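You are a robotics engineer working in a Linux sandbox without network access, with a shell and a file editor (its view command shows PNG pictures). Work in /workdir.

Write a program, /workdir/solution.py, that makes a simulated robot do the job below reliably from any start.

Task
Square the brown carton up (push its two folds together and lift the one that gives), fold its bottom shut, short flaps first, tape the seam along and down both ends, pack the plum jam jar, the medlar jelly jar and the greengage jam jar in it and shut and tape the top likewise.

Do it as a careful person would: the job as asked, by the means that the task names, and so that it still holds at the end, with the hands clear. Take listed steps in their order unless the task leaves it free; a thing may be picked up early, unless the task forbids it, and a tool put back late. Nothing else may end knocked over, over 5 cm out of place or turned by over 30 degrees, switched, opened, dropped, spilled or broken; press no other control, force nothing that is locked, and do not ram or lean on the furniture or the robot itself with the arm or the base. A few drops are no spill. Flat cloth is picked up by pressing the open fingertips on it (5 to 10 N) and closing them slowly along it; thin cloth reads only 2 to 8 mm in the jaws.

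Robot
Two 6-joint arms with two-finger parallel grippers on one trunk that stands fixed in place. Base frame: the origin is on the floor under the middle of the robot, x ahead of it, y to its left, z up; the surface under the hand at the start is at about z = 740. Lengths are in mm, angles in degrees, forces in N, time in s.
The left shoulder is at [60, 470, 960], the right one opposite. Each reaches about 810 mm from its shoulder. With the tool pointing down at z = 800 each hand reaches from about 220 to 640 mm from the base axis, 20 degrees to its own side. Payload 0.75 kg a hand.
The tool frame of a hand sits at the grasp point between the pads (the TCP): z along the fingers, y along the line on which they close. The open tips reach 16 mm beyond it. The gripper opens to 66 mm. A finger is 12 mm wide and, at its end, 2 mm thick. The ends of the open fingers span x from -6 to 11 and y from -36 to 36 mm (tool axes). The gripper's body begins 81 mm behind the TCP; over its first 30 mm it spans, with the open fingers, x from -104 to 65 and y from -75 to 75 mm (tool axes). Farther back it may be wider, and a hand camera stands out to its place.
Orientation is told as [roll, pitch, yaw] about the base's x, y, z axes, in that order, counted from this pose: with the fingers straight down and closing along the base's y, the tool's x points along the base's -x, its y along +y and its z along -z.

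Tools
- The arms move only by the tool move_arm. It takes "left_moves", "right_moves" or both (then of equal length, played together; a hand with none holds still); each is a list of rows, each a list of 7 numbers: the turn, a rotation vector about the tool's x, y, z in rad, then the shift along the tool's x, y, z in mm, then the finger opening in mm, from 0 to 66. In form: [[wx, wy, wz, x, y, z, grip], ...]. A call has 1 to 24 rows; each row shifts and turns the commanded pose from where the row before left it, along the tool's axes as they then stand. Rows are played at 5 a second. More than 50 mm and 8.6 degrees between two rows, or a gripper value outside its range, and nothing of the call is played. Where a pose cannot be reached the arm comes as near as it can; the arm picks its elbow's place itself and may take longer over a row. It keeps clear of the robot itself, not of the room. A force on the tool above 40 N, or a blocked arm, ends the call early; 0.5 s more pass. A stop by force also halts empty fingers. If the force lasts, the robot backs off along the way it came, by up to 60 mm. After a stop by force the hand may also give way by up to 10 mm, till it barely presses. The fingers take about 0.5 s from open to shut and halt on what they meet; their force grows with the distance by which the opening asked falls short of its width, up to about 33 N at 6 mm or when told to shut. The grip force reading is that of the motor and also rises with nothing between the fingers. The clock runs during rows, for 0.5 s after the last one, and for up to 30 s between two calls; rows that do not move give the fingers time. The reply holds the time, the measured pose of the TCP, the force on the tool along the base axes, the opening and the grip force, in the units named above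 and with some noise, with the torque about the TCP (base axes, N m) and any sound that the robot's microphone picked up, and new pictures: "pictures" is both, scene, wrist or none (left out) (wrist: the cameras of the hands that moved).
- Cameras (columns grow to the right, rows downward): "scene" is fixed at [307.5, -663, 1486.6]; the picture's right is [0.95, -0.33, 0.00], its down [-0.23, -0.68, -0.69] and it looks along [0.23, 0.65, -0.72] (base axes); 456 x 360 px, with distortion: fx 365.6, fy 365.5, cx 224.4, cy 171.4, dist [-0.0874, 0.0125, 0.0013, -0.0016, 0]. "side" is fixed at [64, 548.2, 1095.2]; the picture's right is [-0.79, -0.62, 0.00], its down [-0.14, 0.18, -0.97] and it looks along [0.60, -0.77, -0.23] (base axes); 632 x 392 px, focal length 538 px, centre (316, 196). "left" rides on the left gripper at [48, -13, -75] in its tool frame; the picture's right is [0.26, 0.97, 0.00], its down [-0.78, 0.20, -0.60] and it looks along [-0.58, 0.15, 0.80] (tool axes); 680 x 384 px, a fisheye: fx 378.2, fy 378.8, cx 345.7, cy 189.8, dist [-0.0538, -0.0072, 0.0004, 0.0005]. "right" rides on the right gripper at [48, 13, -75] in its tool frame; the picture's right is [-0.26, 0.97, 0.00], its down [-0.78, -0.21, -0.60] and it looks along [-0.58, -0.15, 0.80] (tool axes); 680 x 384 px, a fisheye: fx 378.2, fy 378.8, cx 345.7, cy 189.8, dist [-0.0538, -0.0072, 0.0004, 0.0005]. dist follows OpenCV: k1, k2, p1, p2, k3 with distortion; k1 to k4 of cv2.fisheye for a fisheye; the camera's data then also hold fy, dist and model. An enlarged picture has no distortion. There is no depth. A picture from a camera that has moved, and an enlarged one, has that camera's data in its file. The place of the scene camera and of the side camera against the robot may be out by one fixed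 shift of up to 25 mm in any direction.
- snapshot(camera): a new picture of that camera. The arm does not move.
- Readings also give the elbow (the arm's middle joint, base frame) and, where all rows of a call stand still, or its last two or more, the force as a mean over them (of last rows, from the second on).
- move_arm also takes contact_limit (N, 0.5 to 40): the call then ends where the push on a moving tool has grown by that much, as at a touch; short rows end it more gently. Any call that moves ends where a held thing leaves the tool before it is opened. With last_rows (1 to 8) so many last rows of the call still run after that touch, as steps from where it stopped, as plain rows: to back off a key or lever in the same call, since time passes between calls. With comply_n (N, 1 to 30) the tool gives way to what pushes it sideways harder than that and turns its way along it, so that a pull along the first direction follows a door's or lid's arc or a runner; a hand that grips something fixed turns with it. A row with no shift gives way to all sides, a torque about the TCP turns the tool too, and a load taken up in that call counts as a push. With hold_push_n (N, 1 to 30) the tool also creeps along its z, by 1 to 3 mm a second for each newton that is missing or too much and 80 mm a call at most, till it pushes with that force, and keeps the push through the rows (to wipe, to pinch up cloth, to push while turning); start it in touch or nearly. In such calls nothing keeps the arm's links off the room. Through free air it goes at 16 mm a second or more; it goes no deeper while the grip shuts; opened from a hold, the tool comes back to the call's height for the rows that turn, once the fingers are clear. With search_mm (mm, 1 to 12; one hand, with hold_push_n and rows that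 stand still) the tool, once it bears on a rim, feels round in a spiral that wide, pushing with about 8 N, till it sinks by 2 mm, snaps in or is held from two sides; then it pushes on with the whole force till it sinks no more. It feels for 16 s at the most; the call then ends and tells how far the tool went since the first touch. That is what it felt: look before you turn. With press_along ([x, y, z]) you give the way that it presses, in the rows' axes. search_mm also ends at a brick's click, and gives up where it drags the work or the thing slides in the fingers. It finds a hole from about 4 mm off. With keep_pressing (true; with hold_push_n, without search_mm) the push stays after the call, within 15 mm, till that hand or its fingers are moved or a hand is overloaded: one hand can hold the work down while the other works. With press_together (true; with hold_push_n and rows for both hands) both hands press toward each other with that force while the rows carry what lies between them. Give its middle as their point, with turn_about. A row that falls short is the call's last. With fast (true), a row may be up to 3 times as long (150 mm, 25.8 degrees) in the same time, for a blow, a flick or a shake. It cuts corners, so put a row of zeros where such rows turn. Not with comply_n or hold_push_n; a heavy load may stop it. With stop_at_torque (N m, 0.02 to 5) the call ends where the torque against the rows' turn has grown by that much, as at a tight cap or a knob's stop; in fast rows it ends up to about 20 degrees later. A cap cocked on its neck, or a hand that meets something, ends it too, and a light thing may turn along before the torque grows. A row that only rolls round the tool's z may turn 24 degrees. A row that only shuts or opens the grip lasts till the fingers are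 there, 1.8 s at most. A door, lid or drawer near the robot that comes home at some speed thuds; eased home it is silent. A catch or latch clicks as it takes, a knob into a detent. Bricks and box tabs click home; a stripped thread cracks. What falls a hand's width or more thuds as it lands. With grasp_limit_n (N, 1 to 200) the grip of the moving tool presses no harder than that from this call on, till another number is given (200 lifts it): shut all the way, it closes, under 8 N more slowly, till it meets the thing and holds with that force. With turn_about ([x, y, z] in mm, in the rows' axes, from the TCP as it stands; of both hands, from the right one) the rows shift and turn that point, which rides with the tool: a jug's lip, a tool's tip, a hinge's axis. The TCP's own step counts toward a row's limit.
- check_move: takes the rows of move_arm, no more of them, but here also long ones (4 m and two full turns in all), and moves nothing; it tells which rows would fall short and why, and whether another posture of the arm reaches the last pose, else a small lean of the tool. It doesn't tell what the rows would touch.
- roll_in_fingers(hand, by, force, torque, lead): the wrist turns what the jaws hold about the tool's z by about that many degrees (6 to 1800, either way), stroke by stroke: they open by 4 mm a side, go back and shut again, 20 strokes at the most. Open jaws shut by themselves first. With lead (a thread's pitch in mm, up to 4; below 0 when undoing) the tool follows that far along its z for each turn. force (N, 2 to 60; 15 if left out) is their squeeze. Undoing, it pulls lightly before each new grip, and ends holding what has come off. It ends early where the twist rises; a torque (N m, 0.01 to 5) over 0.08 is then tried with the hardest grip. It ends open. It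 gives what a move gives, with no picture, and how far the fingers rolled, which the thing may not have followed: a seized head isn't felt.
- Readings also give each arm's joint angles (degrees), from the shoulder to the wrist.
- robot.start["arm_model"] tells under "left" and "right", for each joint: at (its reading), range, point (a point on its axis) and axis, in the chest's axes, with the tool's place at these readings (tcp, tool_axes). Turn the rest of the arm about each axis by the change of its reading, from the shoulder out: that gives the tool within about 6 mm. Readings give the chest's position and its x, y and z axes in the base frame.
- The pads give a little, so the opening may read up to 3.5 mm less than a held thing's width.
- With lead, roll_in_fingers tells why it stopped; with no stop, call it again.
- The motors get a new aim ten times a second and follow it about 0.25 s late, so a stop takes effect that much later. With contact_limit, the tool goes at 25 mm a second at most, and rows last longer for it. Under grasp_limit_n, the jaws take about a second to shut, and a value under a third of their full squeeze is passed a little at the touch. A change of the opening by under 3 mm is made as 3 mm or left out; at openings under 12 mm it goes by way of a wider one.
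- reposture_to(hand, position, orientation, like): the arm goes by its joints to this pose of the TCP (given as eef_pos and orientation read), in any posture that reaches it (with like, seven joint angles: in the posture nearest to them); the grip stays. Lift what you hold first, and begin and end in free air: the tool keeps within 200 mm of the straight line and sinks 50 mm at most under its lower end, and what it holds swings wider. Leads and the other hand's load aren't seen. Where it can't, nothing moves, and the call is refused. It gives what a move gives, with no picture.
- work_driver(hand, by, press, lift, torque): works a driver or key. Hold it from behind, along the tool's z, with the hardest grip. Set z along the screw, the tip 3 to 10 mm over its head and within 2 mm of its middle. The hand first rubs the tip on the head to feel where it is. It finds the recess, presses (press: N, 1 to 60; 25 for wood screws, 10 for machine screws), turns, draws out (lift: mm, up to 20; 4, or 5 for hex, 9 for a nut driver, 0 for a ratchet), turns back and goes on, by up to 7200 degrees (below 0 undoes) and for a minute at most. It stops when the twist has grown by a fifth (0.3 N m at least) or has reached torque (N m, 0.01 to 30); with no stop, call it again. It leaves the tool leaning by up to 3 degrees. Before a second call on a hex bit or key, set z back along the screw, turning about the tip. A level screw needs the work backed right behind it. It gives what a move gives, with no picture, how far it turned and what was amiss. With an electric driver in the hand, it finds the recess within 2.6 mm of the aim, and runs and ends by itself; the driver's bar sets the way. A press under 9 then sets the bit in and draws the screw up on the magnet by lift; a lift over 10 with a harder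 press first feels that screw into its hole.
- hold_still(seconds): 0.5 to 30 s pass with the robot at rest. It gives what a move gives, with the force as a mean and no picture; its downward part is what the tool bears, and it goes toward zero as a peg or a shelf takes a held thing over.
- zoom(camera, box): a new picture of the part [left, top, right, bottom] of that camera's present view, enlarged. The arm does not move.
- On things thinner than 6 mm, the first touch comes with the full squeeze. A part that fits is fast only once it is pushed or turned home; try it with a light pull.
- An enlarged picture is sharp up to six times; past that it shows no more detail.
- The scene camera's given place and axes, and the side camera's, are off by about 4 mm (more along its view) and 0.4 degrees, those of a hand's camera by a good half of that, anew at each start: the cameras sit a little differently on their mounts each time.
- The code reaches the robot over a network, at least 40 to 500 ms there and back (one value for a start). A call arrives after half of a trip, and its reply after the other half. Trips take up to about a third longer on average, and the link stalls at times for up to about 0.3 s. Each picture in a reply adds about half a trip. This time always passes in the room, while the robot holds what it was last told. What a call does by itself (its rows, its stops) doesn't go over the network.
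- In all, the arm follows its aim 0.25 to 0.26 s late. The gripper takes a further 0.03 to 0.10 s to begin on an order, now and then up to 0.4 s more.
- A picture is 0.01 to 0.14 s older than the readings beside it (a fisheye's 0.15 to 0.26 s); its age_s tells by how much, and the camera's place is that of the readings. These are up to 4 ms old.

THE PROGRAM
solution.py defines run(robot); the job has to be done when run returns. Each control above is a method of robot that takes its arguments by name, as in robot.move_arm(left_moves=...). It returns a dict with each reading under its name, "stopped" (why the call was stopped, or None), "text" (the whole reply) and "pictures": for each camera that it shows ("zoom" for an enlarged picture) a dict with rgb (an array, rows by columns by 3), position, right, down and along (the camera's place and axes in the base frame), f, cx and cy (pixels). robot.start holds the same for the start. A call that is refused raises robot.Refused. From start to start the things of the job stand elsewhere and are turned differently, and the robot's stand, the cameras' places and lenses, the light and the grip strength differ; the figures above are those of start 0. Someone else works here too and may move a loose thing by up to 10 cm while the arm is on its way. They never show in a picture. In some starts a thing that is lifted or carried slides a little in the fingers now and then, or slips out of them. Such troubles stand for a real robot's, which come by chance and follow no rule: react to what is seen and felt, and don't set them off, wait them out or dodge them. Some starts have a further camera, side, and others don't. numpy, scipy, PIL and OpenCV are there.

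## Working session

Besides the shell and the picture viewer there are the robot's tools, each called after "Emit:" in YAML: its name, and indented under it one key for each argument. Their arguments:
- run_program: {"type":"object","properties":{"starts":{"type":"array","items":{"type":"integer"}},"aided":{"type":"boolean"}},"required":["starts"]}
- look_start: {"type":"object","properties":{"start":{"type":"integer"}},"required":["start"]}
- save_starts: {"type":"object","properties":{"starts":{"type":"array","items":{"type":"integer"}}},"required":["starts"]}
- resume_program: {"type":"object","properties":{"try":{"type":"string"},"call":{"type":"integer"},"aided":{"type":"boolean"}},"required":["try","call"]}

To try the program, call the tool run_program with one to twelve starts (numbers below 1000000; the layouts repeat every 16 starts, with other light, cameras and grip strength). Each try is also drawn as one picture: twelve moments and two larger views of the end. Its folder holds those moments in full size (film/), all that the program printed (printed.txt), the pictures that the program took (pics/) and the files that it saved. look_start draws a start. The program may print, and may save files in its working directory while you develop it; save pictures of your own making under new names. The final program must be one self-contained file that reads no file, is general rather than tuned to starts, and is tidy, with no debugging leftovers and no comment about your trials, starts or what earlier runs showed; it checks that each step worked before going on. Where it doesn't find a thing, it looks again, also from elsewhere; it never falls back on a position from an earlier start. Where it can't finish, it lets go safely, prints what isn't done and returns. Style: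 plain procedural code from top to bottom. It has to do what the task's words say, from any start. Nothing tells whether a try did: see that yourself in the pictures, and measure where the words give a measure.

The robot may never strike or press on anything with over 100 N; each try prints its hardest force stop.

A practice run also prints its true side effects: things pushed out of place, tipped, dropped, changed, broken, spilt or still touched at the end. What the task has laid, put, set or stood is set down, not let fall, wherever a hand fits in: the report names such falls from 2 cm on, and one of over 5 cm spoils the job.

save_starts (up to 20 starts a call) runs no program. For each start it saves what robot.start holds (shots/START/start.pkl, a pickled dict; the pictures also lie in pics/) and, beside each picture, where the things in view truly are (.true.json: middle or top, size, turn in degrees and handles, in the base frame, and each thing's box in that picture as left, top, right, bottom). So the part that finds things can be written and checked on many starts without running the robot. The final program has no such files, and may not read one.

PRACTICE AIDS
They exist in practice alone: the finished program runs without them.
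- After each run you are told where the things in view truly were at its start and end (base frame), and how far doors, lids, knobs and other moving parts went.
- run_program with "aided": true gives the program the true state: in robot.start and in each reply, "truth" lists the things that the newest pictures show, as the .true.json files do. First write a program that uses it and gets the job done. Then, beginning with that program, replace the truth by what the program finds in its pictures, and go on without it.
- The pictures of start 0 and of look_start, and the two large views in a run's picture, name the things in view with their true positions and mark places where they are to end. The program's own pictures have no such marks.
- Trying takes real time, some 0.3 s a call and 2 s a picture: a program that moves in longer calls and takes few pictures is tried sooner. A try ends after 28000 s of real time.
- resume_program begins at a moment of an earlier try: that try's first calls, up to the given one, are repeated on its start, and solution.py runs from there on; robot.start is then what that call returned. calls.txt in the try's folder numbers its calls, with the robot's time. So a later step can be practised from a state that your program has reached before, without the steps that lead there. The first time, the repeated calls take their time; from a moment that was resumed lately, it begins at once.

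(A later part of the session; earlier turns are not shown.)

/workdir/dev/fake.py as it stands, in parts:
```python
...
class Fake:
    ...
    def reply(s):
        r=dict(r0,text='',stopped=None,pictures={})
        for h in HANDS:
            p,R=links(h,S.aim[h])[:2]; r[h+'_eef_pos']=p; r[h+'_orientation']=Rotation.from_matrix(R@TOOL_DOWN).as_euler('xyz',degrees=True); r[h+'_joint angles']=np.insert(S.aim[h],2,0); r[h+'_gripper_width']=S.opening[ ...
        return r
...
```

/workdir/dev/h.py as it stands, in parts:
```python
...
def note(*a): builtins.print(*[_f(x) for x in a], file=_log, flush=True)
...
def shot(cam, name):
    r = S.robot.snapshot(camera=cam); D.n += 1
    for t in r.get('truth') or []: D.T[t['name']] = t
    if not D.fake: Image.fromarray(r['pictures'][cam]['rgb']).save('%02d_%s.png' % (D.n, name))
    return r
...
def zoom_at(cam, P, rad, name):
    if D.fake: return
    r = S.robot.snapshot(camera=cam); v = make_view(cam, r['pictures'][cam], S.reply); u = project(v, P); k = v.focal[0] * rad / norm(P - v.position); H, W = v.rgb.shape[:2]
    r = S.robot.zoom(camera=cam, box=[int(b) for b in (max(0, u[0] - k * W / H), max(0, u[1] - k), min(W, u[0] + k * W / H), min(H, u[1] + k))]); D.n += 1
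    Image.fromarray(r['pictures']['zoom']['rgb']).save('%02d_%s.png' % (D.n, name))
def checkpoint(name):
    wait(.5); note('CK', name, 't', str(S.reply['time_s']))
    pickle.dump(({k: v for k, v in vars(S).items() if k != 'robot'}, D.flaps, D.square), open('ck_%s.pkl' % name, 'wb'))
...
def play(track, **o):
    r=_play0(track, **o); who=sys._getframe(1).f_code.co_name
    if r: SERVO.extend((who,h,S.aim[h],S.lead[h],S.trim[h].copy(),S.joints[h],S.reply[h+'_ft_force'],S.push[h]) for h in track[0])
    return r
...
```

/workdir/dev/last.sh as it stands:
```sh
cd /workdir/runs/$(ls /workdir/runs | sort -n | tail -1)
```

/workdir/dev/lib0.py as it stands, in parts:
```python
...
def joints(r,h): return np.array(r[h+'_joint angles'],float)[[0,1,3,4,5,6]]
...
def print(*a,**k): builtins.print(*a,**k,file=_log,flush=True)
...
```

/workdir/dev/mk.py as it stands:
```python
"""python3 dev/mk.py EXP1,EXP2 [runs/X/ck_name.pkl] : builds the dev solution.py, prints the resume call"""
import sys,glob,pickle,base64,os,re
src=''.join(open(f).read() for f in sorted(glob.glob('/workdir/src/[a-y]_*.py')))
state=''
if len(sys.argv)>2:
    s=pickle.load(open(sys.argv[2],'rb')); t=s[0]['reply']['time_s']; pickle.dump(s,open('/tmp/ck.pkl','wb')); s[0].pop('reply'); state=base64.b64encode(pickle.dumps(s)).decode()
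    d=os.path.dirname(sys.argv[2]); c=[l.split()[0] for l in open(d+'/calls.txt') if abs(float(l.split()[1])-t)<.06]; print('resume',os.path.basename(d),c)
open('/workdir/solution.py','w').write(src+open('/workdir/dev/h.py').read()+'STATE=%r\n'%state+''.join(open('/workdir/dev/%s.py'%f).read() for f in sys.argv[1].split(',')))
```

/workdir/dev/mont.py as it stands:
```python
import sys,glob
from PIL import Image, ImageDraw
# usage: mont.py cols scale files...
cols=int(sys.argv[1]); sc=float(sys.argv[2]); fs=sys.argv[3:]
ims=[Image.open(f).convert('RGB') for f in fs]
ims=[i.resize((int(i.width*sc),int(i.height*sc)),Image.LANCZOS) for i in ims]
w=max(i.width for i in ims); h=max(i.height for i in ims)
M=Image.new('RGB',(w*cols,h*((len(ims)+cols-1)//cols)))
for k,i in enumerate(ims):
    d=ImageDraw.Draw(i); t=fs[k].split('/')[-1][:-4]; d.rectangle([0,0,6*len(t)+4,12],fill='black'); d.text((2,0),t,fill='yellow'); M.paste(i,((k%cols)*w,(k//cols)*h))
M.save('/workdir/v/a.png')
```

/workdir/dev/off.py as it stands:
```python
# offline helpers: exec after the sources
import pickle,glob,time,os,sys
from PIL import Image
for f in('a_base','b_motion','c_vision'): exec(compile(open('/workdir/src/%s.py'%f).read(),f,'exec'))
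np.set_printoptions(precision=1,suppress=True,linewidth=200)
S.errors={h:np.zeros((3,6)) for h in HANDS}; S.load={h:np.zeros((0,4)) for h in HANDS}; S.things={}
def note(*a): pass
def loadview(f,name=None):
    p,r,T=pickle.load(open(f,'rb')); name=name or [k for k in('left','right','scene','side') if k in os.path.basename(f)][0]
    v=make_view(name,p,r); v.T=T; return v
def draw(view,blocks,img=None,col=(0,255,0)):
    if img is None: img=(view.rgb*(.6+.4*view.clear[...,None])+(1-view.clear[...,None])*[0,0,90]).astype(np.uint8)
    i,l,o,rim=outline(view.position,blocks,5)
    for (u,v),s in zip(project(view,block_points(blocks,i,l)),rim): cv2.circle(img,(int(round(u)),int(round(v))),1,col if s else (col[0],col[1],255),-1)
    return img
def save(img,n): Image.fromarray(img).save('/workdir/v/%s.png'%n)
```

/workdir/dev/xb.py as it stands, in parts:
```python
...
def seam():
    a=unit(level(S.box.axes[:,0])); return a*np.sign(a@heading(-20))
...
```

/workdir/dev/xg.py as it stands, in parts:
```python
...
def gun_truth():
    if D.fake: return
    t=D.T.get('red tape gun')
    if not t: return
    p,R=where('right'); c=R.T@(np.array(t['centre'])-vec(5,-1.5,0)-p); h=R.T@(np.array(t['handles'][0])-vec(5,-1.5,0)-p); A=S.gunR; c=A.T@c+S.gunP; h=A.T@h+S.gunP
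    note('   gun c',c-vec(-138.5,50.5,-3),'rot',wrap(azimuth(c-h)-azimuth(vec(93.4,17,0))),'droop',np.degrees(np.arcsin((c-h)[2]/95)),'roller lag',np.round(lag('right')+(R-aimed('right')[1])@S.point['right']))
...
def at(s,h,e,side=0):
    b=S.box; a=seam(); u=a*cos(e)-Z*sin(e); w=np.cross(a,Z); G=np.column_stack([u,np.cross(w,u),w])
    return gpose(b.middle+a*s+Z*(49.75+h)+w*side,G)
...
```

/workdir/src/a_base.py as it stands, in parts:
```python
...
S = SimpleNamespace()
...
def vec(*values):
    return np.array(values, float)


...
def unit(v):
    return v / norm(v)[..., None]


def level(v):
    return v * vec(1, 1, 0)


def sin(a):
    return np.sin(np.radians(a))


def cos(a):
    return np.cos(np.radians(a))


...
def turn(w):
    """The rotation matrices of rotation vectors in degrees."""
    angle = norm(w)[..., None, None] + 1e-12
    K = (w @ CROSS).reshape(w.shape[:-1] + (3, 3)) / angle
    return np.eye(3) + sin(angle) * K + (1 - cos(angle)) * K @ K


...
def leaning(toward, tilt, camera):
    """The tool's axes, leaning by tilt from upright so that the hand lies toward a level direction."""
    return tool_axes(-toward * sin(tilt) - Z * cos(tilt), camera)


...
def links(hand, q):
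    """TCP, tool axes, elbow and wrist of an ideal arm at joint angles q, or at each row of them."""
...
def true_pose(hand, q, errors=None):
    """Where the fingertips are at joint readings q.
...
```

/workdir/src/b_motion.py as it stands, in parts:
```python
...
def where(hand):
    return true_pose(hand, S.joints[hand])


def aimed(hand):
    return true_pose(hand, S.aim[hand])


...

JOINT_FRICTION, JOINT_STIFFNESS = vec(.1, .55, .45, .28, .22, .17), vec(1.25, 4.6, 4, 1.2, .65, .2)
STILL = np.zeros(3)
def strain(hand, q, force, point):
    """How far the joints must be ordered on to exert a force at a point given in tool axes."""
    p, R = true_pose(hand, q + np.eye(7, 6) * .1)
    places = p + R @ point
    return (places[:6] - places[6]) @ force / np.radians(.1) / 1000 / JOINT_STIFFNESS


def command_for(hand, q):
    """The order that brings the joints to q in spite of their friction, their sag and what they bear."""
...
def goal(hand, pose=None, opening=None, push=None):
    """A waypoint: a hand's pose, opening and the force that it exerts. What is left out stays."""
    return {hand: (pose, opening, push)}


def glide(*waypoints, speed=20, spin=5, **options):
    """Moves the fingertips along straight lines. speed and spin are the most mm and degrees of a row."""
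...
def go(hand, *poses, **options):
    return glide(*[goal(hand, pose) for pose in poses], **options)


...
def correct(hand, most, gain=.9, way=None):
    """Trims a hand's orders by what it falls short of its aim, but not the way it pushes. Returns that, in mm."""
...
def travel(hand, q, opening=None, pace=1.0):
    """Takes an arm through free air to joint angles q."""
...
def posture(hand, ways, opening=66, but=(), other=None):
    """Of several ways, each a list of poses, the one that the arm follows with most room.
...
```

```bash
cd /workdir; . dev/last.sh; cut -c1-200 log.txt | sed 's/roller lag.*//; s/ up (-\?0 -\?0 -57)//; s/lb:90 rb:90//; s/yaw -20 sq 88 fb:90 bb:90//; s/ L (.* R / R /' ; python3 ../../dev/mont.py 4 0.55 *_z.png
```

```text
(116 -45 90) roller (109 -45 1) F (4 -8 -2)
s115 C (359 -98 859) yaw -21 sq 88 fb:90 bb:90  ft:4 R (-5 2 -0) (5 0 -8) 22
   gun c (-2.6 1.4 -0.09) rot 3.1 droop -0.55 
(116 -35 90) roller (101 -35 1) F (5 -6 -2)
s115 C (359 -98 859)   ft:4 R (-11 4 -0) (5 -0 -6) 23
   gun c (-2.9 2.3 -0.23) rot 4.9 droop -0.4 
(116 -25 90) roller (97 -24 -0) F (7 -5 -2)
s115 C (359 -98 859)   ft:4 R (-15 6 0) (7 -1 -5) 23
   gun c (-5.4 3.5 -1.5) rot 6.8 droop -0.24 
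(116 -15 90) roller (92 -13 -3) F (6 -7 -1)
s115 C (359 -98 859)   ft:4 R (-19 10 1) (6 -1 -7) 23
   gun c (-5.2 6.2 0.22) rot 7.5 droop 0.84 
(116 -5 90) roller (97 4 -12) F (1 -7 -1)
(110 5 90) roller (97 8 -6) F (2 -8 -2)
(110 18 90) roller (119 25 -3) F (-5 -7 4)
(93 18 90) roller (101 13 0) F (5 -1 -6)
(92 12 90) roller (104 9 4) F (6 -1 -4)
s92 C (359 -97 859)   ft:3 R (4 -4 -3) (7 1 -1) 22
   gun c (-0.89 1.3 1.7) rot 1.8 droop -0.08 
posture left 23 0 (49 35 63 33 52 124)
(-88 12 50) roller (-92 12 -2) F (2 -4 4)
(-95 12 47) roller (-97 12 -2) F (3 -3 3)
CK edge t 490.9
(-112 18 45) roller (-103 25 1) F (3 -5 3)
(-130 12 44) roller (-126 15 -0) F (2 -5 3)
(-130 -3 43) roller (-128 -1 0) F (-0 -2 -0)
(-116 -3 43) roller (-100 -1 5) F (-5 -5 -6)
s-115 C (361 -94 859)   R (10 -4 -3) (-3 8 -5) 22
   gun c (-0.3 -7.5 12.4) rot -6.2 droop 9.8 
(-116 -18 43) roller (-99 -17 3) F (-3 -1 -3)
(-116 -34 43) roller (-105 -24 -5) F (-5 5 -0)
(-116 -50 43) roller (-106 -56 6) F (-3 -2 -0)
CK down t 506.1
(-116 -50 52) roller (-109 -52 1) F (-7 -5 -5)
s-115 C (361 -94 859)   R (6 -4 -2) (-4 7 -5) 21
   gun c (-3.4 -7 15.8) rot -3.6 droop 13.2 
(-119 -50 60) roller (-115 -50 -1) F (-5 -4 -4)
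s-118 C (361 -94 859)   R (3 -3 1) (-3 5 -4) 21
   gun c (-4.1 -6.7 15.7) rot -3.7 droop 13.3 
(-122 -50 68) roller (-120 -47 -3) F (-5 -2 -1)
s-121 C (361 -94 859)   R (1 -1 3) (-4 2 -2) 21
   gun c (-3.5 -7.3 16.1) rot -4.2 droop 13.9 
(-150 -45 68) roller (-150 -44 -0) F (2 -5 4)
s-150 C (361 -94 859)   R (1 -0 2) (0 -5 -5) 21
   gun c (-3.7 -6.7 14.2) rot -3.8 droop 11.9 
CK cut t 521.1
```

View /workdir/v/a.png

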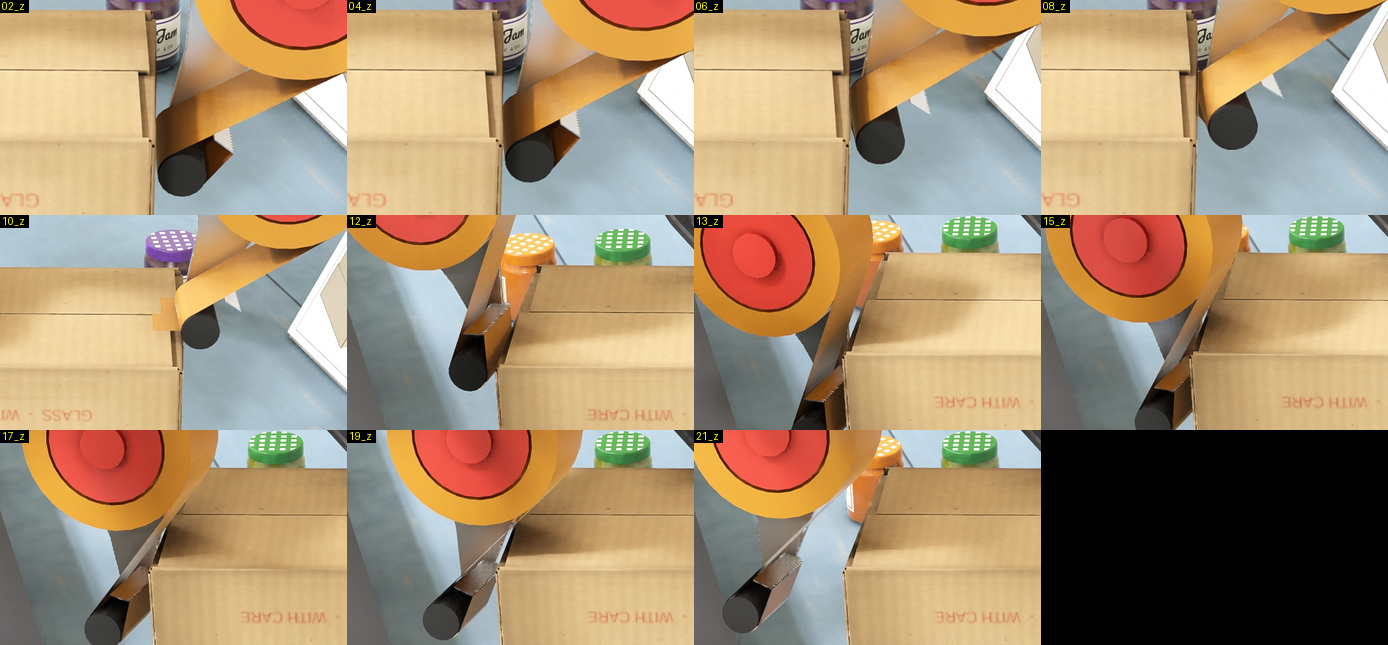

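```bash
cd /workdir; . dev/last.sh; python3 - <<'EOF'
from PIL import Image
import glob
fs=sorted(glob.glob('film/*')); print(fs)
a=Image.open(glob.glob('20_*')[0]).crop((200,130,400,300)).resize((700,595),Image.LANCZOS); a.save('/workdir/v/a.png')
EOF
```

```text
['film/00_428s.png', 'film/01_428s.png', 'film/02_452s.png', 'film/03_452s.png', 'film/04_452s.png', 'film/05_476s.png', 'film/06_476s.png', 'film/07_501s.png', 'film/08_501s.png', 'film/09_501s.png', 'film/10_521s.png', 'film/11_521s.png']
```

View /workdir/v/a.png

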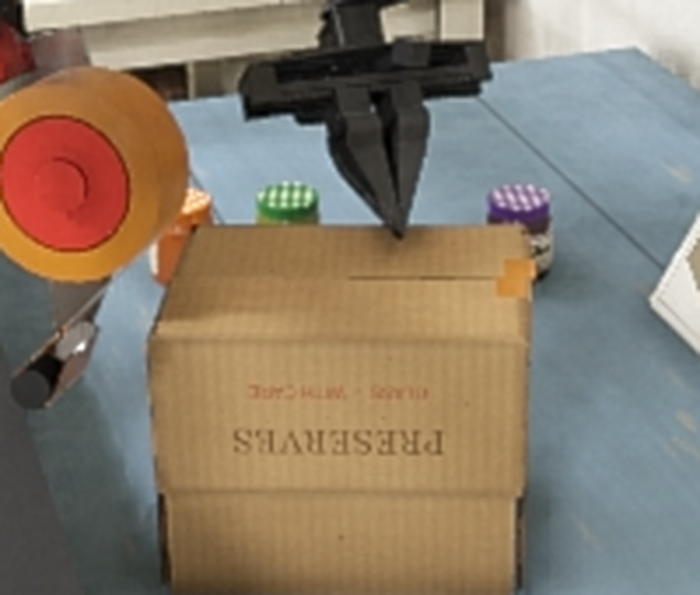

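```bash
cd /workdir; cat > /tmp/k2.py <<'EOF'
exec(open('/workdir/dev/off.py').read())
s=pickle.load(open('/workdir/runs/043_start4/ck_gunup.pkl','rb'))[0]; vars(S).update(s); b=S.box; a=unit(level(b.axes[:,0])); o=np.cross(Z,a)
for run in sys.argv[1:]:
  print(run)
  for who,h,aim,lead,trim,q,F,push in pickle.load(open('/workdir/runs/%s_start4/servo.pkl'%run,'rb')):
    if h!='right': continue
    pt=S.point[h]; J=np.array([strain(h,q,e,pt) for e in np.eye(3)]).T*JOINT_STIFFNESS[:,None]
    sag=vec(0,.7*sin(q[1]+11)+.9*sin(q[1]+q[2])-.35,.45*sin(q[1]+q[2]),0,0,0)*0
    tau=(aim+trim+strain(h,aim,push,pt)-q)*JOINT_STIFFNESS   # friction taken as compensated
    w=1/vec(.15,1.3,1.3,.25,.12,.04); f=np.linalg.lstsq(J*w[:,None],tau*w,rcond=None)[0]
    p,R=true_pose(h,q); d=p+R@pt-b.middle-Z*49.75; B=np.array([a,Z,-o])
    print(np.round(B@d),'ask',np.round(B@push,1),'got',np.round(B@f,1),end=' | ' if len(sys.argv)>9 else '\n')
EOF
python3 /tmp/k2.py 047 | tr -s ' ' | sed 's/\. / /g; s/\.\]/]/g' | paste - - | head -17; python3 /tmp/k2.py 045 | tr -s ' ' | sed 's/\. / /g; s/\.\]/]/g' | paste - - | head -11; python3 /tmp/k2.py 046 | tr -s ' ' | sed 's/\. / /g; s/\.\]/]/g' | paste - - | head -11
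```

```text
047	[124 -62 1] ask [0 0 0] got [-0.3 -0 0.3]
[110 -59 6] ask [-3.5 0 0 ] got [-3.2 0.7 -0.8]	[109 -45 1] ask [-3.5 1.5 0 ] got [-2.6 1.6 -1.6]
[104 -44 1] ask [-5 0 -0] got [-3.1 -0.4 -2.2]	[101 -35 1] ask [-5 1.5 -0 ] got [-2.9 0.3 -2.1]
[ 97 -34 2] ask [-6.5 0 0 ] got [-4 -0.8 -2.9]	[ 97 -24 -0] ask [-6.5 1.5 0 ] got [-3.8 0.1 -3.6]
[ 95 -22 -3] ask [-8 0 0] got [-5.2 -0.3 -2.5]	[ 92 -13 -3] ask [-8 1.5 0 ] got [-4.6 2.3 -2.4]
[ 97 4 -12] ask [-4 1.5 0 ] got [-0.5 -2.3 -1.7]	[97 8 -6] ask [-3 -0.9 -0 ] got [-0.2 -2.5 -0.4]
[119 25 -3] ask [0 0 0] got [ 0.5 -2.9 -0.6]	[101 13 0] ask [0 0 0] got [-0.5 -2.6 -0.7]
[104 9 4] ask [-0 -5 0] got [-2.1 -2.2 -0.2]	[84 13 6] ask [-1.5 -4 -0 ] got [-4.1 -3.6 -2.3]
[28 11 -4] ask [-1.5 -4 -0 ] got [-0.5 -5.1 -1 ]	[19 10 -1] ask [-1.5 -4 -0 ] got [-0.1 -4.5 -0.1]
[ 5 10 -1] ask [-1.5 -4 -0 ] got [-0.8 -4.1 -0.7]	[-16 10 -0] ask [-1.5 -4 -0 ] got [-0.2 -4 -1.2]
[-36 10 -1] ask [-1.5 -4 -0 ] got [-1.3 0.6 1 ]	[-58 11 -1] ask [-1.5 -4 -0 ] got [-0.5 0.6 0.5]
[-75 12 -4] ask [-1.5 -4 -0 ] got [-1.4 -0.2 1.4]	[-92 12 -2] ask [-1.5 -4 -0 ] got [-0.7 -1.6 -0.3]
[-97 12 -2] ask [-1.5 -4 -0 ] got [-0.3 -1.6 -0.3]	[-103 25 1] ask [0 0 0] got [-0.3 2.1 -0.2]
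[-126 15 -0] ask [0 0 0] got [-0.5 1.6 -0.1]	[-128 -1 0] ask [0 0 0] got [-0.2 0.9 -0.6]
[-100 -1 5] ask [ 3.5 -0 -0 ] got [ 1 1 -0.8]	[-99 -17 3] ask [ 3.5 -1.5 -0 ] got [ 0.9 -0.2 -1.5]
[-105 -24 -5] ask [ 3.5 -1.5 -0 ] got [ 3.7 -5.4 -1.5]	[-106 -56 6] ask [ 3.5 -1.5 -0 ] got [ 2.7 -1.1 -3.5]
[-109 -52 1] ask [ 3.5 -0 -0 ] got [ 3.7 -0.8 -3.3]	[-115 -50 -1] ask [ 3.5 -0 -0 ] got [ 4.5 -2.7 -3.7]
045	[120 -53 3] ask [0 0 0] got [-0.3 -1 0.1]
[114 -48 4] ask [-3 0 -0] got [-2.9 0.4 -0.7]	[111 -32 0] ask [-3 2 -0] got [-2.5 1.5 -1.3]
[111 -17 0] ask [-3 2 -0] got [-2.2 1.3 -1.1]	[111 -5 0] ask [-3 2 -0] got [-2 0.1 -1.5]
[108 2 1] ask [-3.6 0.5 -0 ] got [-2.9 -1.1 -2 ]	[101 6 -1] ask [-3.9 -0.4 -0 ] got [-3.8 -1.9 -1.5]
[98 7 3] ask [-3.4 -2 0 ] got [-3.7 -0.7 -1.7]	[96 8 3] ask [-2 -3 -0] got [-3.1 -1.6 -2 ]
[46 12 -7] ask [-2 -3 -0] got [ 0.2 -2.8 0 ]	[44 13 -1] ask [-2 -3 -0] got [ 0 -5.4 -1.1]
[26 12 -1] ask [-2 -3 -0] got [-0.6 -4.7 -0.3]	[ 7 12 -0] ask [-2 -3 -0] got [-0.9 -4.2 0.5]
[-14 13 -0] ask [-2 -3 -0] got [-0.7 -4.4 -0.6]	[-33 14 -3] ask [-2 -3 -0] got [-1.3 1 2.1]
[-53 15 -3] ask [-2 -3 -0] got [-1.6 1.2 2.2]	[-74 15 -2] ask [-2 -3 -0] got [-1.2 -0.5 1 ]
[-94 16 -4] ask [-2 -3 -0] got [-1.1 -1.4 1.5]	[-92 16 5] ask [ 0.1 -3.2 0 ] got [-0.8 -0.7 0.5]
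[-95 16 3] ask [ 1.7 -2.7 0 ] got [-0.7 -2 0.8]	[-101 8 -1] ask [ 2.8 -2.3 -0 ] got [ 1.1 -6.7 1.4]
046	[124 -62 1] ask [0 0 0] got [-0.3 -0.3 0.2]
[114 -59 6] ask [-2.5 0 -0 ] got [-2.6 -0.5 -1.2]	[113 -37 1] ask [-2.5 1.5 -0 ] got [-2 -0.1 -2.2]
[114 -18 -0] ask [-2.5 1.5 -0 ] got [-2 0.1 -2.1]	[113 -4 1] ask [-2.5 1.5 -0 ] got [-1.9 -0.1 -2.2]
[108 5 1] ask [-2.6 -0.6 -0 ] got [-2.1 -2.2 -2.2]	[106 19 -5] ask [0 0 0] got [ 0.1 -0.3 0.4]
[96 15 0] ask [0 0 0] got [-0.1 -0.7 -0.5]	[93 12 -0] ask [-0 -3 -0] got [-0.3 -3.8 -0.1]
[64 12 0] ask [-1.5 -3 -0 ] got [-0.7 -3.3 -0.3]	[47 12 1] ask [-1.5 -3 -0 ] got [-0.5 -3.7 -0.7]
[27 12 -0] ask [-1.5 -3 -0 ] got [-0.4 -3.3 -0.4]	[ 8 12 0] ask [-1.5 -3 -0 ] got [-1 -3.5 -0.1]
[-15 12 -1] ask [-1.5 -3 -0 ] got [-0.4 -2.9 0.3]	[-34 13 -3] ask [-1.5 -3 -0 ] got [-0.7 1.9 2.4]
[-52 14 -1] ask [-1.5 -3 -0 ] got [-2.1 1.3 2.7]	[-75 15 -2] ask [-1.5 -3 -0 ] got [-0.9 0.2 1.5]
[-91 15 -2] ask [-1.5 -3 -0 ] got [-0.4 -0.2 0.6]	[-108 11 0] ask [-1.5 -3 -0 ] got [ 0.5 0.6 -0.8]
[-102 24 3] ask [0 0 0] got [ 0.3 2.2 -0.8]	[-121 18 0] ask [0 0 0] got [-0.7 1.6 0.6]
```

```bash
cd /workdir
cat > dev/x8.py <<'EOF'
def roller(s,h,e,fa=0,fz=0):
    a=seam(); w=np.cross(a,Z); p,R=at(s,h,e); push=a*fa+Z*fz
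    tq=(np.cross(R@S.point['right'],-push)+np.cross(R@S.load['right'][:,:3].mean(0),-4.7*Z))@w/1000
    S.twist=9*tq
    return goal('right',(p,turn(-w*9*tq)@R),None,push)
def experiment():
    b=S.box; a=seam(); o=np.cross(Z,a)
    def run(*W,z=None,t=False):
        glide(*[roller(*x) for x in W],speed=4,spin=2.5); h='right'; q=S.joints[h]; pt=S.point[h]
        p,R=where(h); d=p+turn(-o*S.twist)@R@pt-b.middle-Z*49.75; B=np.array([a,Z,-o])
        J=np.array([strain(h,q,e,pt) for e in np.eye(3)]).T*JOINT_STIFFNESS[:,None]; tau=(S.aim[h]+S.trim[h]+strain(h,q,S.push[h],pt)-q)*JOINT_STIFFNESS
        wt=1/vec(.15,1.3,1.3,.25,.12,.04); f=np.linalg.lstsq(J*wt[:,None],tau*wt,rcond=None)[0]
        note(W[-1],'roller',np.round(B@d),'got',np.round(B@f,1),'twist',S.twist)
        if t: shot('side','t'); gun_truth()
        if z is not None: zoom_at('side',b.middle+a*z+Z*30,70,'z')
    run((126,-55,90)); run((116,-55,90,-1),(115.5,-55,90,-5),t=1,z=100)
    run((115.5,-45,90,-3.5,1.5),(115.5,-6,90,-3.5,1.5))
    run((113,3,90,-3,1.5),(106,10,90,-3,1.5),(100,13.5,90,-3,1),(88,13,90,-2.5,0),z=100,t=1)
    run((84,12,90,-2,-7),z=100); run((45,12,90,-2,-7)); run((8,12,89,-2,-7),z=50,t=1)
    S.trim['left']=np.zeros(6); p,R=aimed('left'); glide(goal('left',(p+Z*8,R),None,STILL),goal('left',(p+Z*60-a*20,R)))
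    T=b.middle+Z*49.75+a*30+o*50; RL=leaning(Y,40,-Y)
    i,q=posture('left',[[(T+Z*z,RL) for z in(60,0)]],0,but=['carton']); travel('left',q,0); go('left',(T+Z*8,RL)); glide(goal('left',(T,RL),None,-Z*14),speed=3)
    run((-40,12,73,-2,-7)); run((-90,12,50,-2,-6),z=-60,t=1)
    checkpoint('edge')
    run((-98,12,47,-2,-3),(-106,12,45,-2,0),(-122,10,44,-2,0),z=-100); run((-122,-6,43,-1,-1.5),z=-100,t=1); run((-115.5,-8,43,4,-1.5),z=-100,t=1)
    run((-115.5,-50,43,3,-1.5),z=-100,t=1); checkpoint('down')
    for e in(55,68): run((-115.5-max(0,-11.5*cos(e)+24.5*sin(e)-12),-50,e,2.5,-1.5),z=-100)
    run((-150,-50,68),z=-100,t=1)
    checkpoint('cut')
EOF
python3 dev/mk.py xb,xg,x8 runs/043_start4/ck_gunup.pkl; python3 dev/fake.py | cut -c1-200 | grep  "HIT\|Err\|Troub"
```

```text
resume 043_start4 ['247']
```

Emit:
resume_program:
  try: "043_start4"
  call: 247
  aided: true

```text
start 4: the program ran to its end; ended at 507 s after 57 calls; force stops 0; side effects: jam carton back bottom is still touched; jam tape gun is still touched; picture: runs/048_start4/film.png
truly, at the start (base frame, mm): brown carton middle [395.0, 4.0, 742.0], turned -79.0 degrees; plum jam jar middle [576.0, 185.0, 772.0], turned -12.0 degrees; brown carton inside top [353.0, -4.0, 813.0], turned -79.0 degrees; medlar jelly jar middle [343.0, 278.0, 772.0], turned -140.0 degrees; greengage jam jar middle [433.0, 246.0, 772.0], turned 154.0 degrees; brown carton left bottom flap middle [310.0, 18.0, 748.0], turned to 0.0 degrees (shut 90.0, open 0.0); brown carton front bottom flap middle [312.0, -12.0, 742.0], turned to 0.0 degrees (shut 90.0, open 0.0); brown carton left wall middle [389.0, 33.0, 748.0], turned to 2.0 degrees (shut 90.0, open 0.0); brown carton back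 bottom flap middle [339.0, -149.0, 751.0], turned to 0.0 degrees (shut 90.0, open 0.0); brown carton back wall middle [421.0, -134.0, 751.0], turned to 178.0 degrees (shut 90.0, open 0.0); brown carton left top flap middle [467.0, 49.0, 748.0], turned to 0.0 degrees (shut 90.0, open 0.0); brown carton front top flap middle [477.0, 20.0, 742.0], turned to 0.0 degrees (shut 90.0, open 0.0); brown carton right bottom flap middle [348.0, -178.0, 744.0], turned to -0.0 degrees (shut 90.0, open 0.0); brown carton right wall middle [427.0, -163.0, 744.0], turned to 2.0 degrees (shut 90.0, open 0.0); brown carton back top flap middle [503.0, -118.0, 751.0], turned to 0.0 degrees (shut 90.0, open 0.0); brown carton right top flap middle [505.0, -148.0, 744.0], turned to -0.0 degrees (shut 90.0, open 0.0)
truly, at the end (base frame, mm): brown carton middle [345.0, -162.0, 859.0], turned -20.0 degrees; plum jam jar middle [588.0, 198.0, 772.0], turned -12.0 degrees; brown carton inside top [370.0, -95.0, 901.0], turned -20.0 degrees; medlar jelly jar middle [343.0, 278.0, 772.0], turned -140.0 degrees; greengage jam jar middle [422.0, 259.0, 772.0], turned 161.0 degrees; brown carton back bottom flap middle [376.0, -59.0, 907.0], turned to 90.3 degrees (shut 90.0, open 0.0); brown carton back wall middle [389.0, -25.0, 859.0], turned to 87.4 degrees (shut 90.0, open 0.0); brown carton right bottom flap middle [428.0, -118.0, 903.0], turned to 90.0 degrees (shut 90.0, open 0.0); red tape gun middle [201.0, -57.0, 1008.0], turned -59.0 degrees; brown carton front bottom flap middle [355.0, -135.0, 928.0], turned to 53.2 degrees (shut 90.0, open 0.0); brown carton left bottom flap middle [305.0, -69.0, 903.0], turned to 90.0 degrees (shut 90.0, open 0.0); brown carton right wall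 middle [462.0, -129.0, 859.0], turned to 92.6 degrees (shut 90.0, open 0.0); brown carton left wall middle [271.0, -58.0, 859.0], turned to 92.6 degrees (shut 90.0, open 0.0); brown carton back top flap middle [388.0, -28.0, 775.0], turned to 4.4 degrees (shut 90.0, open 0.0); brown carton right top flap middle [462.0, -129.0, 779.0], turned to -0.0 degrees (shut 90.0, open 0.0); brown carton front top flap middle [345.0, -163.0, 775.0], turned to -1.0 degrees (shut 90.0, open 0.0)
truly, parts that move: brown carton left bottom flap turns from 90 (shut) to 0 (open) degrees: 0 at the start, 0 to 90 on the way, 90 at the end; brown carton front bottom flap turns from 90 (shut) to 0 (open) degrees: 0 at the start, 0 to 90.4 on the way, 53.2 at the end; brown carton left wall turns from 90 (shut) to 0 (open) degrees: 2 at the start, 2 to 92.6 on the way, 92.6 at the end; brown carton back bottom flap turns from 90 (shut) to 0 (open) degrees: 0 at the start, 0 to 90.3 on the way, 90.3 at the end; brown carton back wall turns from 90 (shut) to 0 (open) degrees: 178 at the start, 87.4 to 178 on the way, 87.4 at the end; brown carton left top flap turns from 90 (shut) to 0 (open) degrees: 0 at the start, 0 to 0 on the way, 0 at the end; brown carton front top flap turns from 90 (shut) to 0 (open) degrees: 0 at the start, -1.1 to 4 on the way, -1 at the end; brown carton right bottom flap turns from 90 (shut) to 0 (open) degrees: -0 at the start, -0 to 90 on the way, 90 at the end
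```

```bash
cd /workdir; . dev/last.sh; cut -c1-200 log.txt | sed 's/roller lag.*//' ; python3 ../../dev/mont.py 4 0.55 *_z.png
```

```text
(126 -55 90) roller (126 -62 2) got (-0.5 -0.2 0.1) twist -0.04
(116 -55 90 -5) roller (112 -56 9) got (-4.5 3.9 -2.7) twist 8.1
   gun c (-5.7 7.9 1.8) rot 8.9 droop 2.4 
(116 -6 90 -3.5 1.5) roller (110 -10 6) got (-2.5 0.9 -1.8) twist 6.1
(88 13 90 -2.5 0) roller (70 12 -1) got (-0.2 -3.3 -0.6) twist 4
   gun c (-3.9 4.4 3.9) rot 4.7 droop 4.6 
(84 12 90 -2 -7) roller (69 8 4) got (-0.1 -9.8 -1.2) twist 1.2
(45 12 90 -2 -7) roller (33 4 6) got (-0.7 -7 -0.7) twist 1.2
(8 12 89 -2 -7) roller (-4 3 7) got (-0.6 -7.2 -0.7) twist 1.4
   gun c (-5.3 -3.8 11.4) rot -2.8 droop 14 
posture left 24 0 (49 35 63 33 52 124)
(-40 12 73 -2 -7) roller (-50 -5 11) got (-0.9 2.8 2.3) twist 4
(-90 12 50 -2 -6) roller (-109 -5 6) got (0.2 1.8 -0.3) twist 6.3
   gun c (-3.9 -2.3 8.5) rot -1.3 droop 8.6 
CK edge t 478.8
(-122 10 44 -2 0) roller (-132 5 1) got (-0.1 1.5 -0.9) twist 1
(-122 -6 43 -1 -1.5) roller (-129 -12 2) got (-0.1 1.4 -0) twist 1.1
   gun c (-3.2 -2.4 9.2) rot -0.95 droop 9 
(-116 -8 43 4 -1.5) roller (-109 -10 11) got (3.1 1.8 -2.9) twist -5.5
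   gun c (-3.2 -9.3 12.6) rot -7.2 droop 11.3 
(-116 -50 43 3 -1.5) roller (-108 -48 8) got (3.2 -1 -3) twist -4.2
   gun c (-6.2 -9.3 15.9) rot -5.8 droop 15.3 
CK down t 494.4
(-117 -50 55 2.5 -1.5) roller (-116 -54 6) got (3.7 -1.3 -2.2) twist -4
(-122 -50 68 2.5 -1.5) roller (-125 -53 4) got (4.1 -2.3 -1.4) twist -4.4
(-150 -50 68) roller (-150 -52 2) got (0.4 2.5 1.2) twist -0.89
   gun c (-5 -6.5 16.3) rot -3.8 droop 15.6 
CK cut t 506.4
```

View /workdir/v/a.png

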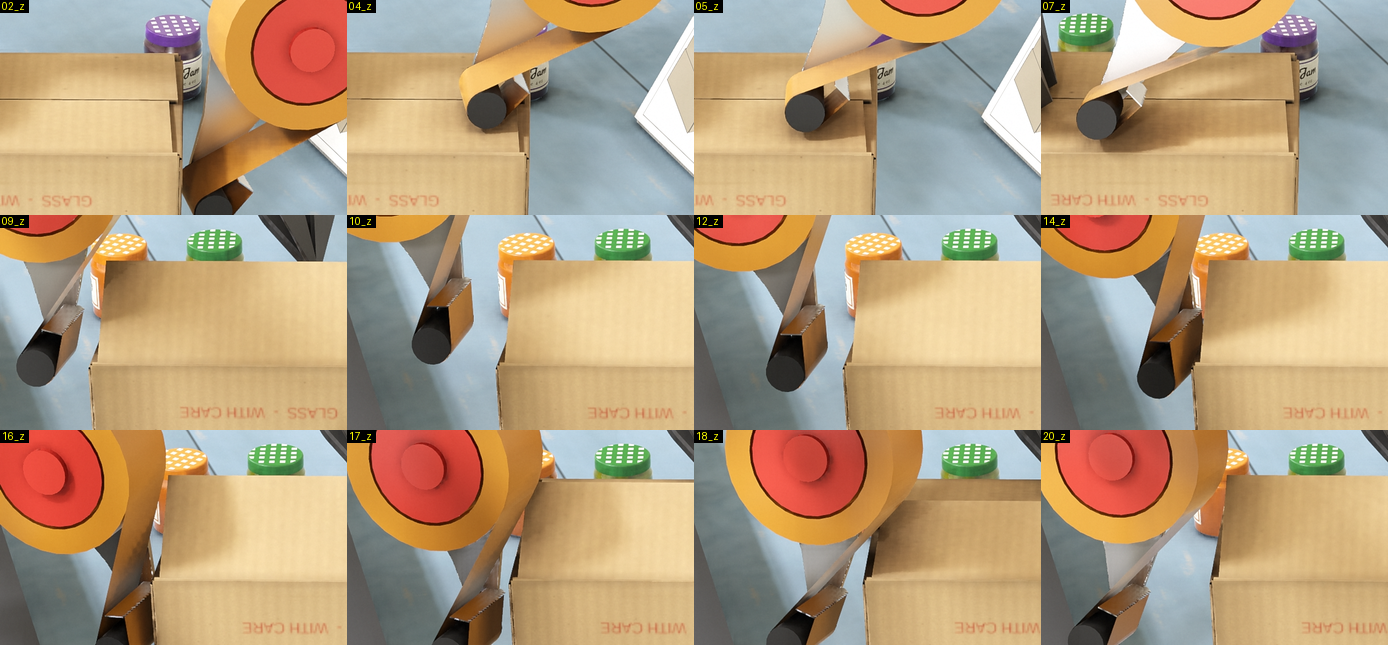

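```bash
cd /workdir; cat > /tmp/k3.py <<'EOF'
exec(open('/workdir/dev/off.py').read())
A=[];Y_=[]
for run in ('042','043','044','045','046','047','048'):
  d='/workdir/runs/%s_start4/'%run
  s=pickle.load(open('/workdir/runs/043_start4/ck_gunup.pkl','rb'))[0]; vars(S).update(s)
  for k,(who,h,aim,lead,trim,q,F,push) in enumerate(pickle.load(open(d+'servo.pkl','rb'))):
    if run=='043' and h=='right': continue
    gun=h=='right' and run!='042'
    S.weight[h]=4.7*gun; S.point[h]=s['point'][h] if gun else STILL
    S.aim[h]=aim; S.lead[h]=lead.copy(); S.trim[h]=trim; S.push[h]=push
    e=command_for(h,aim)-q
    p,R=links(h,q+np.eye(7,6)*.01)[:2]; J=np.c_[(p[:6]-p[6])/1000,np.radians(Rotation.from_matrix(R[:6]@R[6].T).as_rotvec(degrees=True))]/np.radians(.01)
    M=-np.linalg.inv(J)[:3]
    g=vec(sin(q[1]+11),sin(q[1]+q[2]),1)
    A.append(np.c_[M*e,np.outer(M[:,1],g),np.outer(M[:,2],g[1:]),M[:,[0,3,4,5]]*0+M[:,[0,3,4,5]]]); Y_.append(F)
A=np.vstack(A);Y_=np.concatenate(Y_); x=np.linalg.lstsq(A,Y_,rcond=None)[0]; r=Y_-A@x
np.set_printoptions(precision=2); print(len(r),x,r.std(),np.sqrt(np.diag(np.linalg.inv(A.T@A)))[:6]*r.std())
EOF
python3 /tmp/k3.py
```

```text
696 [ 0.89  1.57  1.35 -0.8  -1.25  0.11  2.37 -4.18  4.99 -5.7   6.62  0.03 -0.34  0.01 -0.22] 2.930015699133311 [0.09 0.06 0.05 0.12 0.17 0.04]
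```

```bash
cd /workdir; cat > /tmp/k4.py <<'EOF'
exec(open('/workdir/dev/off.py').read())
s=pickle.load(open('/workdir/runs/043_start4/ck_gunup.pkl','rb'))[0]; vars(S).update(s)
for run,ks in(('048',range(0,40)),('047',range(0,9))):
  L=[r for r in pickle.load(open('/workdir/runs/%s_start4/servo.pkl'%run,'rb')) if r[1]=='right']
  for k,(who,h,aim,lead,trim,q,F,push) in enumerate(L):
    if k not in ks or (run=='048' and k not in(0,1,2,4,5,11,12,13)): continue
    st=strain(h,aim,push,S.point[h]); print(run,k,'strain',st,'cmd-q',aim+trim+st-q,'lead',lead)
EOF
python3 /tmp/k4.py | tr -s ' '
```

```text
048 0 strain [0. 0. 0. 0. 0. 0.] cmd-q [ 0.3 -0.7 -0. -0.3 0.3 0.2] lead [ 1. -1. 1. 1. -1. -1.]
048 1 strain [1.8 0.1 0.3 0.9 2.1 3.6] cmd-q [2. 0.3 0.3 1.1 0.6 4.8] lead [-1. 1. -1. 1. 1. 1.]
048 2 strain [ 1.3 -0.1 0.1 0.9 1.3 2.8] cmd-q [ 1.3 -0.6 0.4 1.2 0.3 2. ] lead [ 1. -0.8 -1. -1. 1. 1. ]
048 4 strain [ 0.7 0.8 0.8 -0.2 1.4 0.6] cmd-q [ 0.4 0.6 0.4 -0.5 0.7 -1.3] lead [ 1. -1. 1. -1. -1. -1.]
048 5 strain [ 0.7 0.7 0.8 -0.2 1.5 0.6] cmd-q [ 0.4 0.4 0.3 -0.4 0.8 -0.4] lead [ 1. -1. 1. -1. -1. 1.]
048 11 strain [-1.4 0.1 0.3 -0.1 1.1 -1.4] cmd-q [-1. 0.6 -0.1 -0.8 -0. -2.5] lead [ 1. 1. 1. -1. 1. 1.]
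048 12 strain [-1.1 0.1 0.2 0. 0.8 -0.9] cmd-q [-1. 0.3 -0.1 0. -0.5 -1.4] lead [-0.4 1. 1. -1. -1. 1. ]
048 13 strain [-0.9 0.1 0.2 -0.1 0.8 -1. ] cmd-q [-1.3 -0.1 -0.1 0. 0.2 -2. ] lead [-1. -1. 1. 1. -1. -1.]
047 0 strain [0. 0. 0. 0. 0. 0.] cmd-q [ 0.2 -0.8 0.1 -0.2 0.3 -0. ] lead [ 1. -1. 1. 1. -1. -1.]
047 1 strain [1.3 0.1 0.2 0.7 1.5 2.6] cmd-q [ 1.4 -0.3 -0.3 0.7 1.1 2.4] lead [ 1. -1. 1. -1. -1. 1.]
047 2 strain [ 1.3 -0.1 0.1 0.8 1.3 2.7] cmd-q [ 1.3 -0.8 0.3 0.8 0.4 2.2] lead [ 1. -1. -1. -1. 1. 1.]
047 3 strain [1.8 0.1 0.3 1. 2.1 3.7] cmd-q [ 1.6 -0.5 0.6 1.2 0.7 2.3] lead [ 1. -1. -1. -1. 1. 1.]
047 4 strain [ 1.8 -0.1 0.2 1.1 1.9 3.8] cmd-q [ 1.5 -0.5 0.2 1.2 0.5 2.2] lead [ 1. -1. -1. -1. 1. 1.]
047 5 strain [2.3 0.1 0.4 1.3 2.7 4.8] cmd-q [ 2. -0.2 0.4 1.2 0.7 3.1] lead [ 1. -1. -1. -1. 1. 1.]
047 6 strain [ 2.3 -0.1 0.2 1.5 2.5 4.9] cmd-q [ 2.1 -0.7 0.7 1.1 0.2 3.3] lead [ 1. -1. -1. -1. 1. 1.]
047 7 strain [2.9 0.1 0.5 1.6 3.2 5.9] cmd-q [ 2.4 -0.3 1. 1.3 1.1 4.2] lead [ 1. -1. -1. -1. 1. 1.]
047 8 strain [ 2.9 -0.1 0.3 1.8 3.1 6. ] cmd-q [ 2.1 -0.7 0.3 1.4 0.6 4. ] lead [ 1. -1. -1. -1. 1. 1.]
```

```bash
cd /workdir; sed -i 's/vec(1.25, 4.6, 4, 1.2, .65, .2)/vec(1.25, 4.6, 4, 1.2, 1.2, .2)/' src/b_motion.py; python3 - <<'EOF'
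s=open('/workdir/dev/h.py').read()
s=s.replace("S.reply[h+'_ft_force'],S.push[h]) for","S.reply[h+'_ft_force'],S.push[h],S.reply[h+'_wrist_torque'],S.command[h]) for")
open('/workdir/dev/h.py','w').write(s)
EOF
cat > dev/x8.py <<'EOF'
def roller(s,h,e,fa=0,fz=0):
    a=seam(); p,R=at(s,h,e); push=a*fa+Z*fz
    S.twist=18*(np.cross(R@S.point['right'],-push)+np.cross(R@S.load['right'][:,:3].mean(0),-4.7*Z))@R[:,2]/1000
    return goal('right',(p,R@turn(-Z*S.twist)),None,push)
def roll(*W,z=None,t=False,fix=None,n=1):
    b=S.box; a=seam(); o=np.cross(Z,a); h='right'
    glide(*[roller(*x) for x in W],speed=4,spin=2.5)
    if fix is not None:
        for k in range(n):
            if correct(h,2.5,.6,fix)>1.5 and n>1: glide(goal(h),goal(h))
    q=S.joints[h]; pt=S.point[h]
    p,R=where(h); d=p+R@turn(Z*S.twist)@pt-b.middle-Z*49.75; B=np.array([a,Z,-o])
    J=np.array([strain(h,q,e,pt) for e in np.eye(3)]).T*JOINT_STIFFNESS[:,None]; tau=(S.aim[h]+S.trim[h]+strain(h,q,S.push[h],pt)-q)*JOINT_STIFFNESS
    wt=1/vec(.15,1.3,1.3,.25,.2,.04); f=np.linalg.lstsq(J*wt[:,None],tau*wt,rcond=None)[0]
    note(W[-1],'roller',np.round(B@d),'got',np.round(B@f,1),'tw',S.twist,'err',np.round(S.aim[h]-q,1))
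    if t: shot('side','t'); gun_truth()
    if z is not None: zoom_at('side',b.middle+a*z+Z*20,70,'z')
def experiment():
    b=S.box; a=seam(); o=np.cross(Z,a); S.trim['right']=np.zeros(6)
    roll((124,-55,90),fix=STILL,n=2); roll((115.5,-55,90,-1),(115.5,-55,90,-5),t=1,z=100,fix=a,n=2)
    for h in(-45,-35,-25): roll((115.5,h,90,-5,1),z=100,fix=a,t=h==-25)
    roll((115.5,-6,90,-3,1.5),fix=a); S.trim['right']=np.zeros(6)
    roll((113,3,90,-2.5,1.5),(106,10,90,-2.5,1.5),(101,13,90,-2.5,1),z=100,t=1); roll((92,13,90,-2,0),z=100)
    roll((84,12,90,-1.5,-4),z=100,fix=Z); roll((45,12,90,-1.5,-4),fix=Z); roll((8,12,89,-1.5,-4),z=50,t=1)
    checkpoint('mid')
EOF
python3 dev/mk.py xb,xg,x8 runs/043_start4/ck_gunup.pkl; python3 dev/fake.py | cut -c1-200 | grep  "HIT\|Err\|Troub"
```

```text
resume 043_start4 ['247']
```

Emit:
resume_program:
  try: "043_start4"
  call: 247
  aided: true

```text
start 4: the program ran to its end; ended at 464 s after 36 calls; force stops 0; side effects: jam carton back bottom is still touched; jam carton front bottom is still touched; jam tape gun is still touched; picture: runs/049_start4/film.png
truly, at the start (base frame, mm): brown carton middle [395.0, 4.0, 742.0], turned -79.0 degrees; plum jam jar middle [576.0, 185.0, 772.0], turned -12.0 degrees; brown carton inside top [353.0, -4.0, 813.0], turned -79.0 degrees; medlar jelly jar middle [343.0, 278.0, 772.0], turned -140.0 degrees; greengage jam jar middle [433.0, 246.0, 772.0], turned 154.0 degrees; brown carton left bottom flap middle [310.0, 18.0, 748.0], turned to 0.0 degrees (shut 90.0, open 0.0); brown carton front bottom flap middle [312.0, -12.0, 742.0], turned to 0.0 degrees (shut 90.0, open 0.0); brown carton left wall middle [389.0, 33.0, 748.0], turned to 2.0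 degrees (shut 90.0, open 0.0); brown carton back bottom flap middle [339.0, -149.0, 751.0], turned to 0.0 degrees (shut 90.0, open 0.0); brown carton back wall middle [421.0, -134.0, 751.0], turned to 178.0 degrees (shut 90.0, open 0.0); brown carton left top flap middle [467.0, 49.0, 748.0], turned to 0.0 degrees (shut 90.0, open 0.0); brown carton front top flap middle [477.0, 20.0, 742.0], turned to 0.0 degrees (shut 90.0, open 0.0); brown carton right bottom flap middle [348.0, -178.0, 744.0], turned to -0.0 degrees (shut 90.0, open 0.0); brown carton right wall middle [427.0, -163.0, 744.0], turned to 2.0 degrees (shut 90.0, open 0.0); brown carton back top flap middle [503.0, -118.0, 751.0], turned to 0.0 degrees (shut 90.0, open 0.0); brown carton right top flap middle [505.0, -148.0, 744.0], turned to -0.0 degrees (shut 90.0, open 0.0)
truly, at the end (base frame, mm): brown carton middle [332.0, -163.0, 859.0], turned -20.0 degrees; plum jam jar middle [588.0, 198.0, 772.0], turned -12.0 degrees; brown carton inside top [357.0, -96.0, 901.0], turned -20.0 degrees; medlar jelly jar middle [343.0, 278.0, 772.0], turned -140.0 degrees; greengage jam jar middle [422.0, 259.0, 772.0], turned 161.0 degrees; brown carton left bottom flap middle [297.0, -75.0, 903.0], turned to 90.0 degrees (shut 90.0, open 0.0); brown carton front bottom flap middle [344.0, -130.0, 907.0], turned to 90.3 degrees (shut 90.0, open 0.0); brown carton left wall middle [264.0, -62.0, 859.0], turned to 87.6 degrees (shut 90.0, open 0.0); brown carton back bottom flap middle [375.0, -64.0, 907.0], turned to 90.3 degrees (shut 90.0, open 0.0); red tape gun middle [407.0, -117.0, 1060.0], turned 177.0 degrees; brown carton back wall middle [387.0, -31.0, 859.0], turned to 92.4 degrees (shut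 90.0, open 0.0); brown carton right bottom flap middle [422.0, -119.0, 903.0], turned to 90.0 degrees (shut 90.0, open 0.0); brown carton left top flap middle [264.0, -61.0, 779.0], turned to 0.0 degrees (shut 90.0, open 0.0); brown carton front top flap middle [332.0, -162.0, 775.0], turned to 3.1 degrees (shut 90.0, open 0.0); brown carton right wall middle [455.0, -133.0, 859.0], turned to 87.6 degrees (shut 90.0, open 0.0); brown carton back top flap middle [387.0, -31.0, 775.0], turned to -0.1 degrees (shut 90.0, open 0.0)
truly, parts that move: brown carton left bottom flap turns from 90 (shut) to 0 (open) degrees: 0 at the start, 0 to 90 on the way, 90 at the end; brown carton front bottom flap turns from 90 (shut) to 0 (open) degrees: 0 at the start, 0 to 90.3 on the way, 90.3 at the end; brown carton left wall turns from 90 (shut) to 0 (open) degrees: 2 at the start, 2 to 87.6 on the way, 87.6 at the end; brown carton back bottom flap turns from 90 (shut) to 0 (open) degrees: 0 at the start, 0 to 90.3 on the way, 90.3 at the end; brown carton back wall turns from 90 (shut) to 0 (open) degrees: 178 at the start, 92.4 to 178 on the way, 92.4 at the end; brown carton left top flap turns from 90 (shut) to 0 (open) degrees: 0 at the start, 0 to 0 on the way, 0 at the end; brown carton front top flap turns from 90 (shut) to 0 (open) degrees: 0 at the start, 0 to 4 on the way, 3.1 at the end; brown carton right bottom flap turns from 90 (shut) to 0 (open) degrees: -0 at the start, -0 to 90 on the way, 90 at the end
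```

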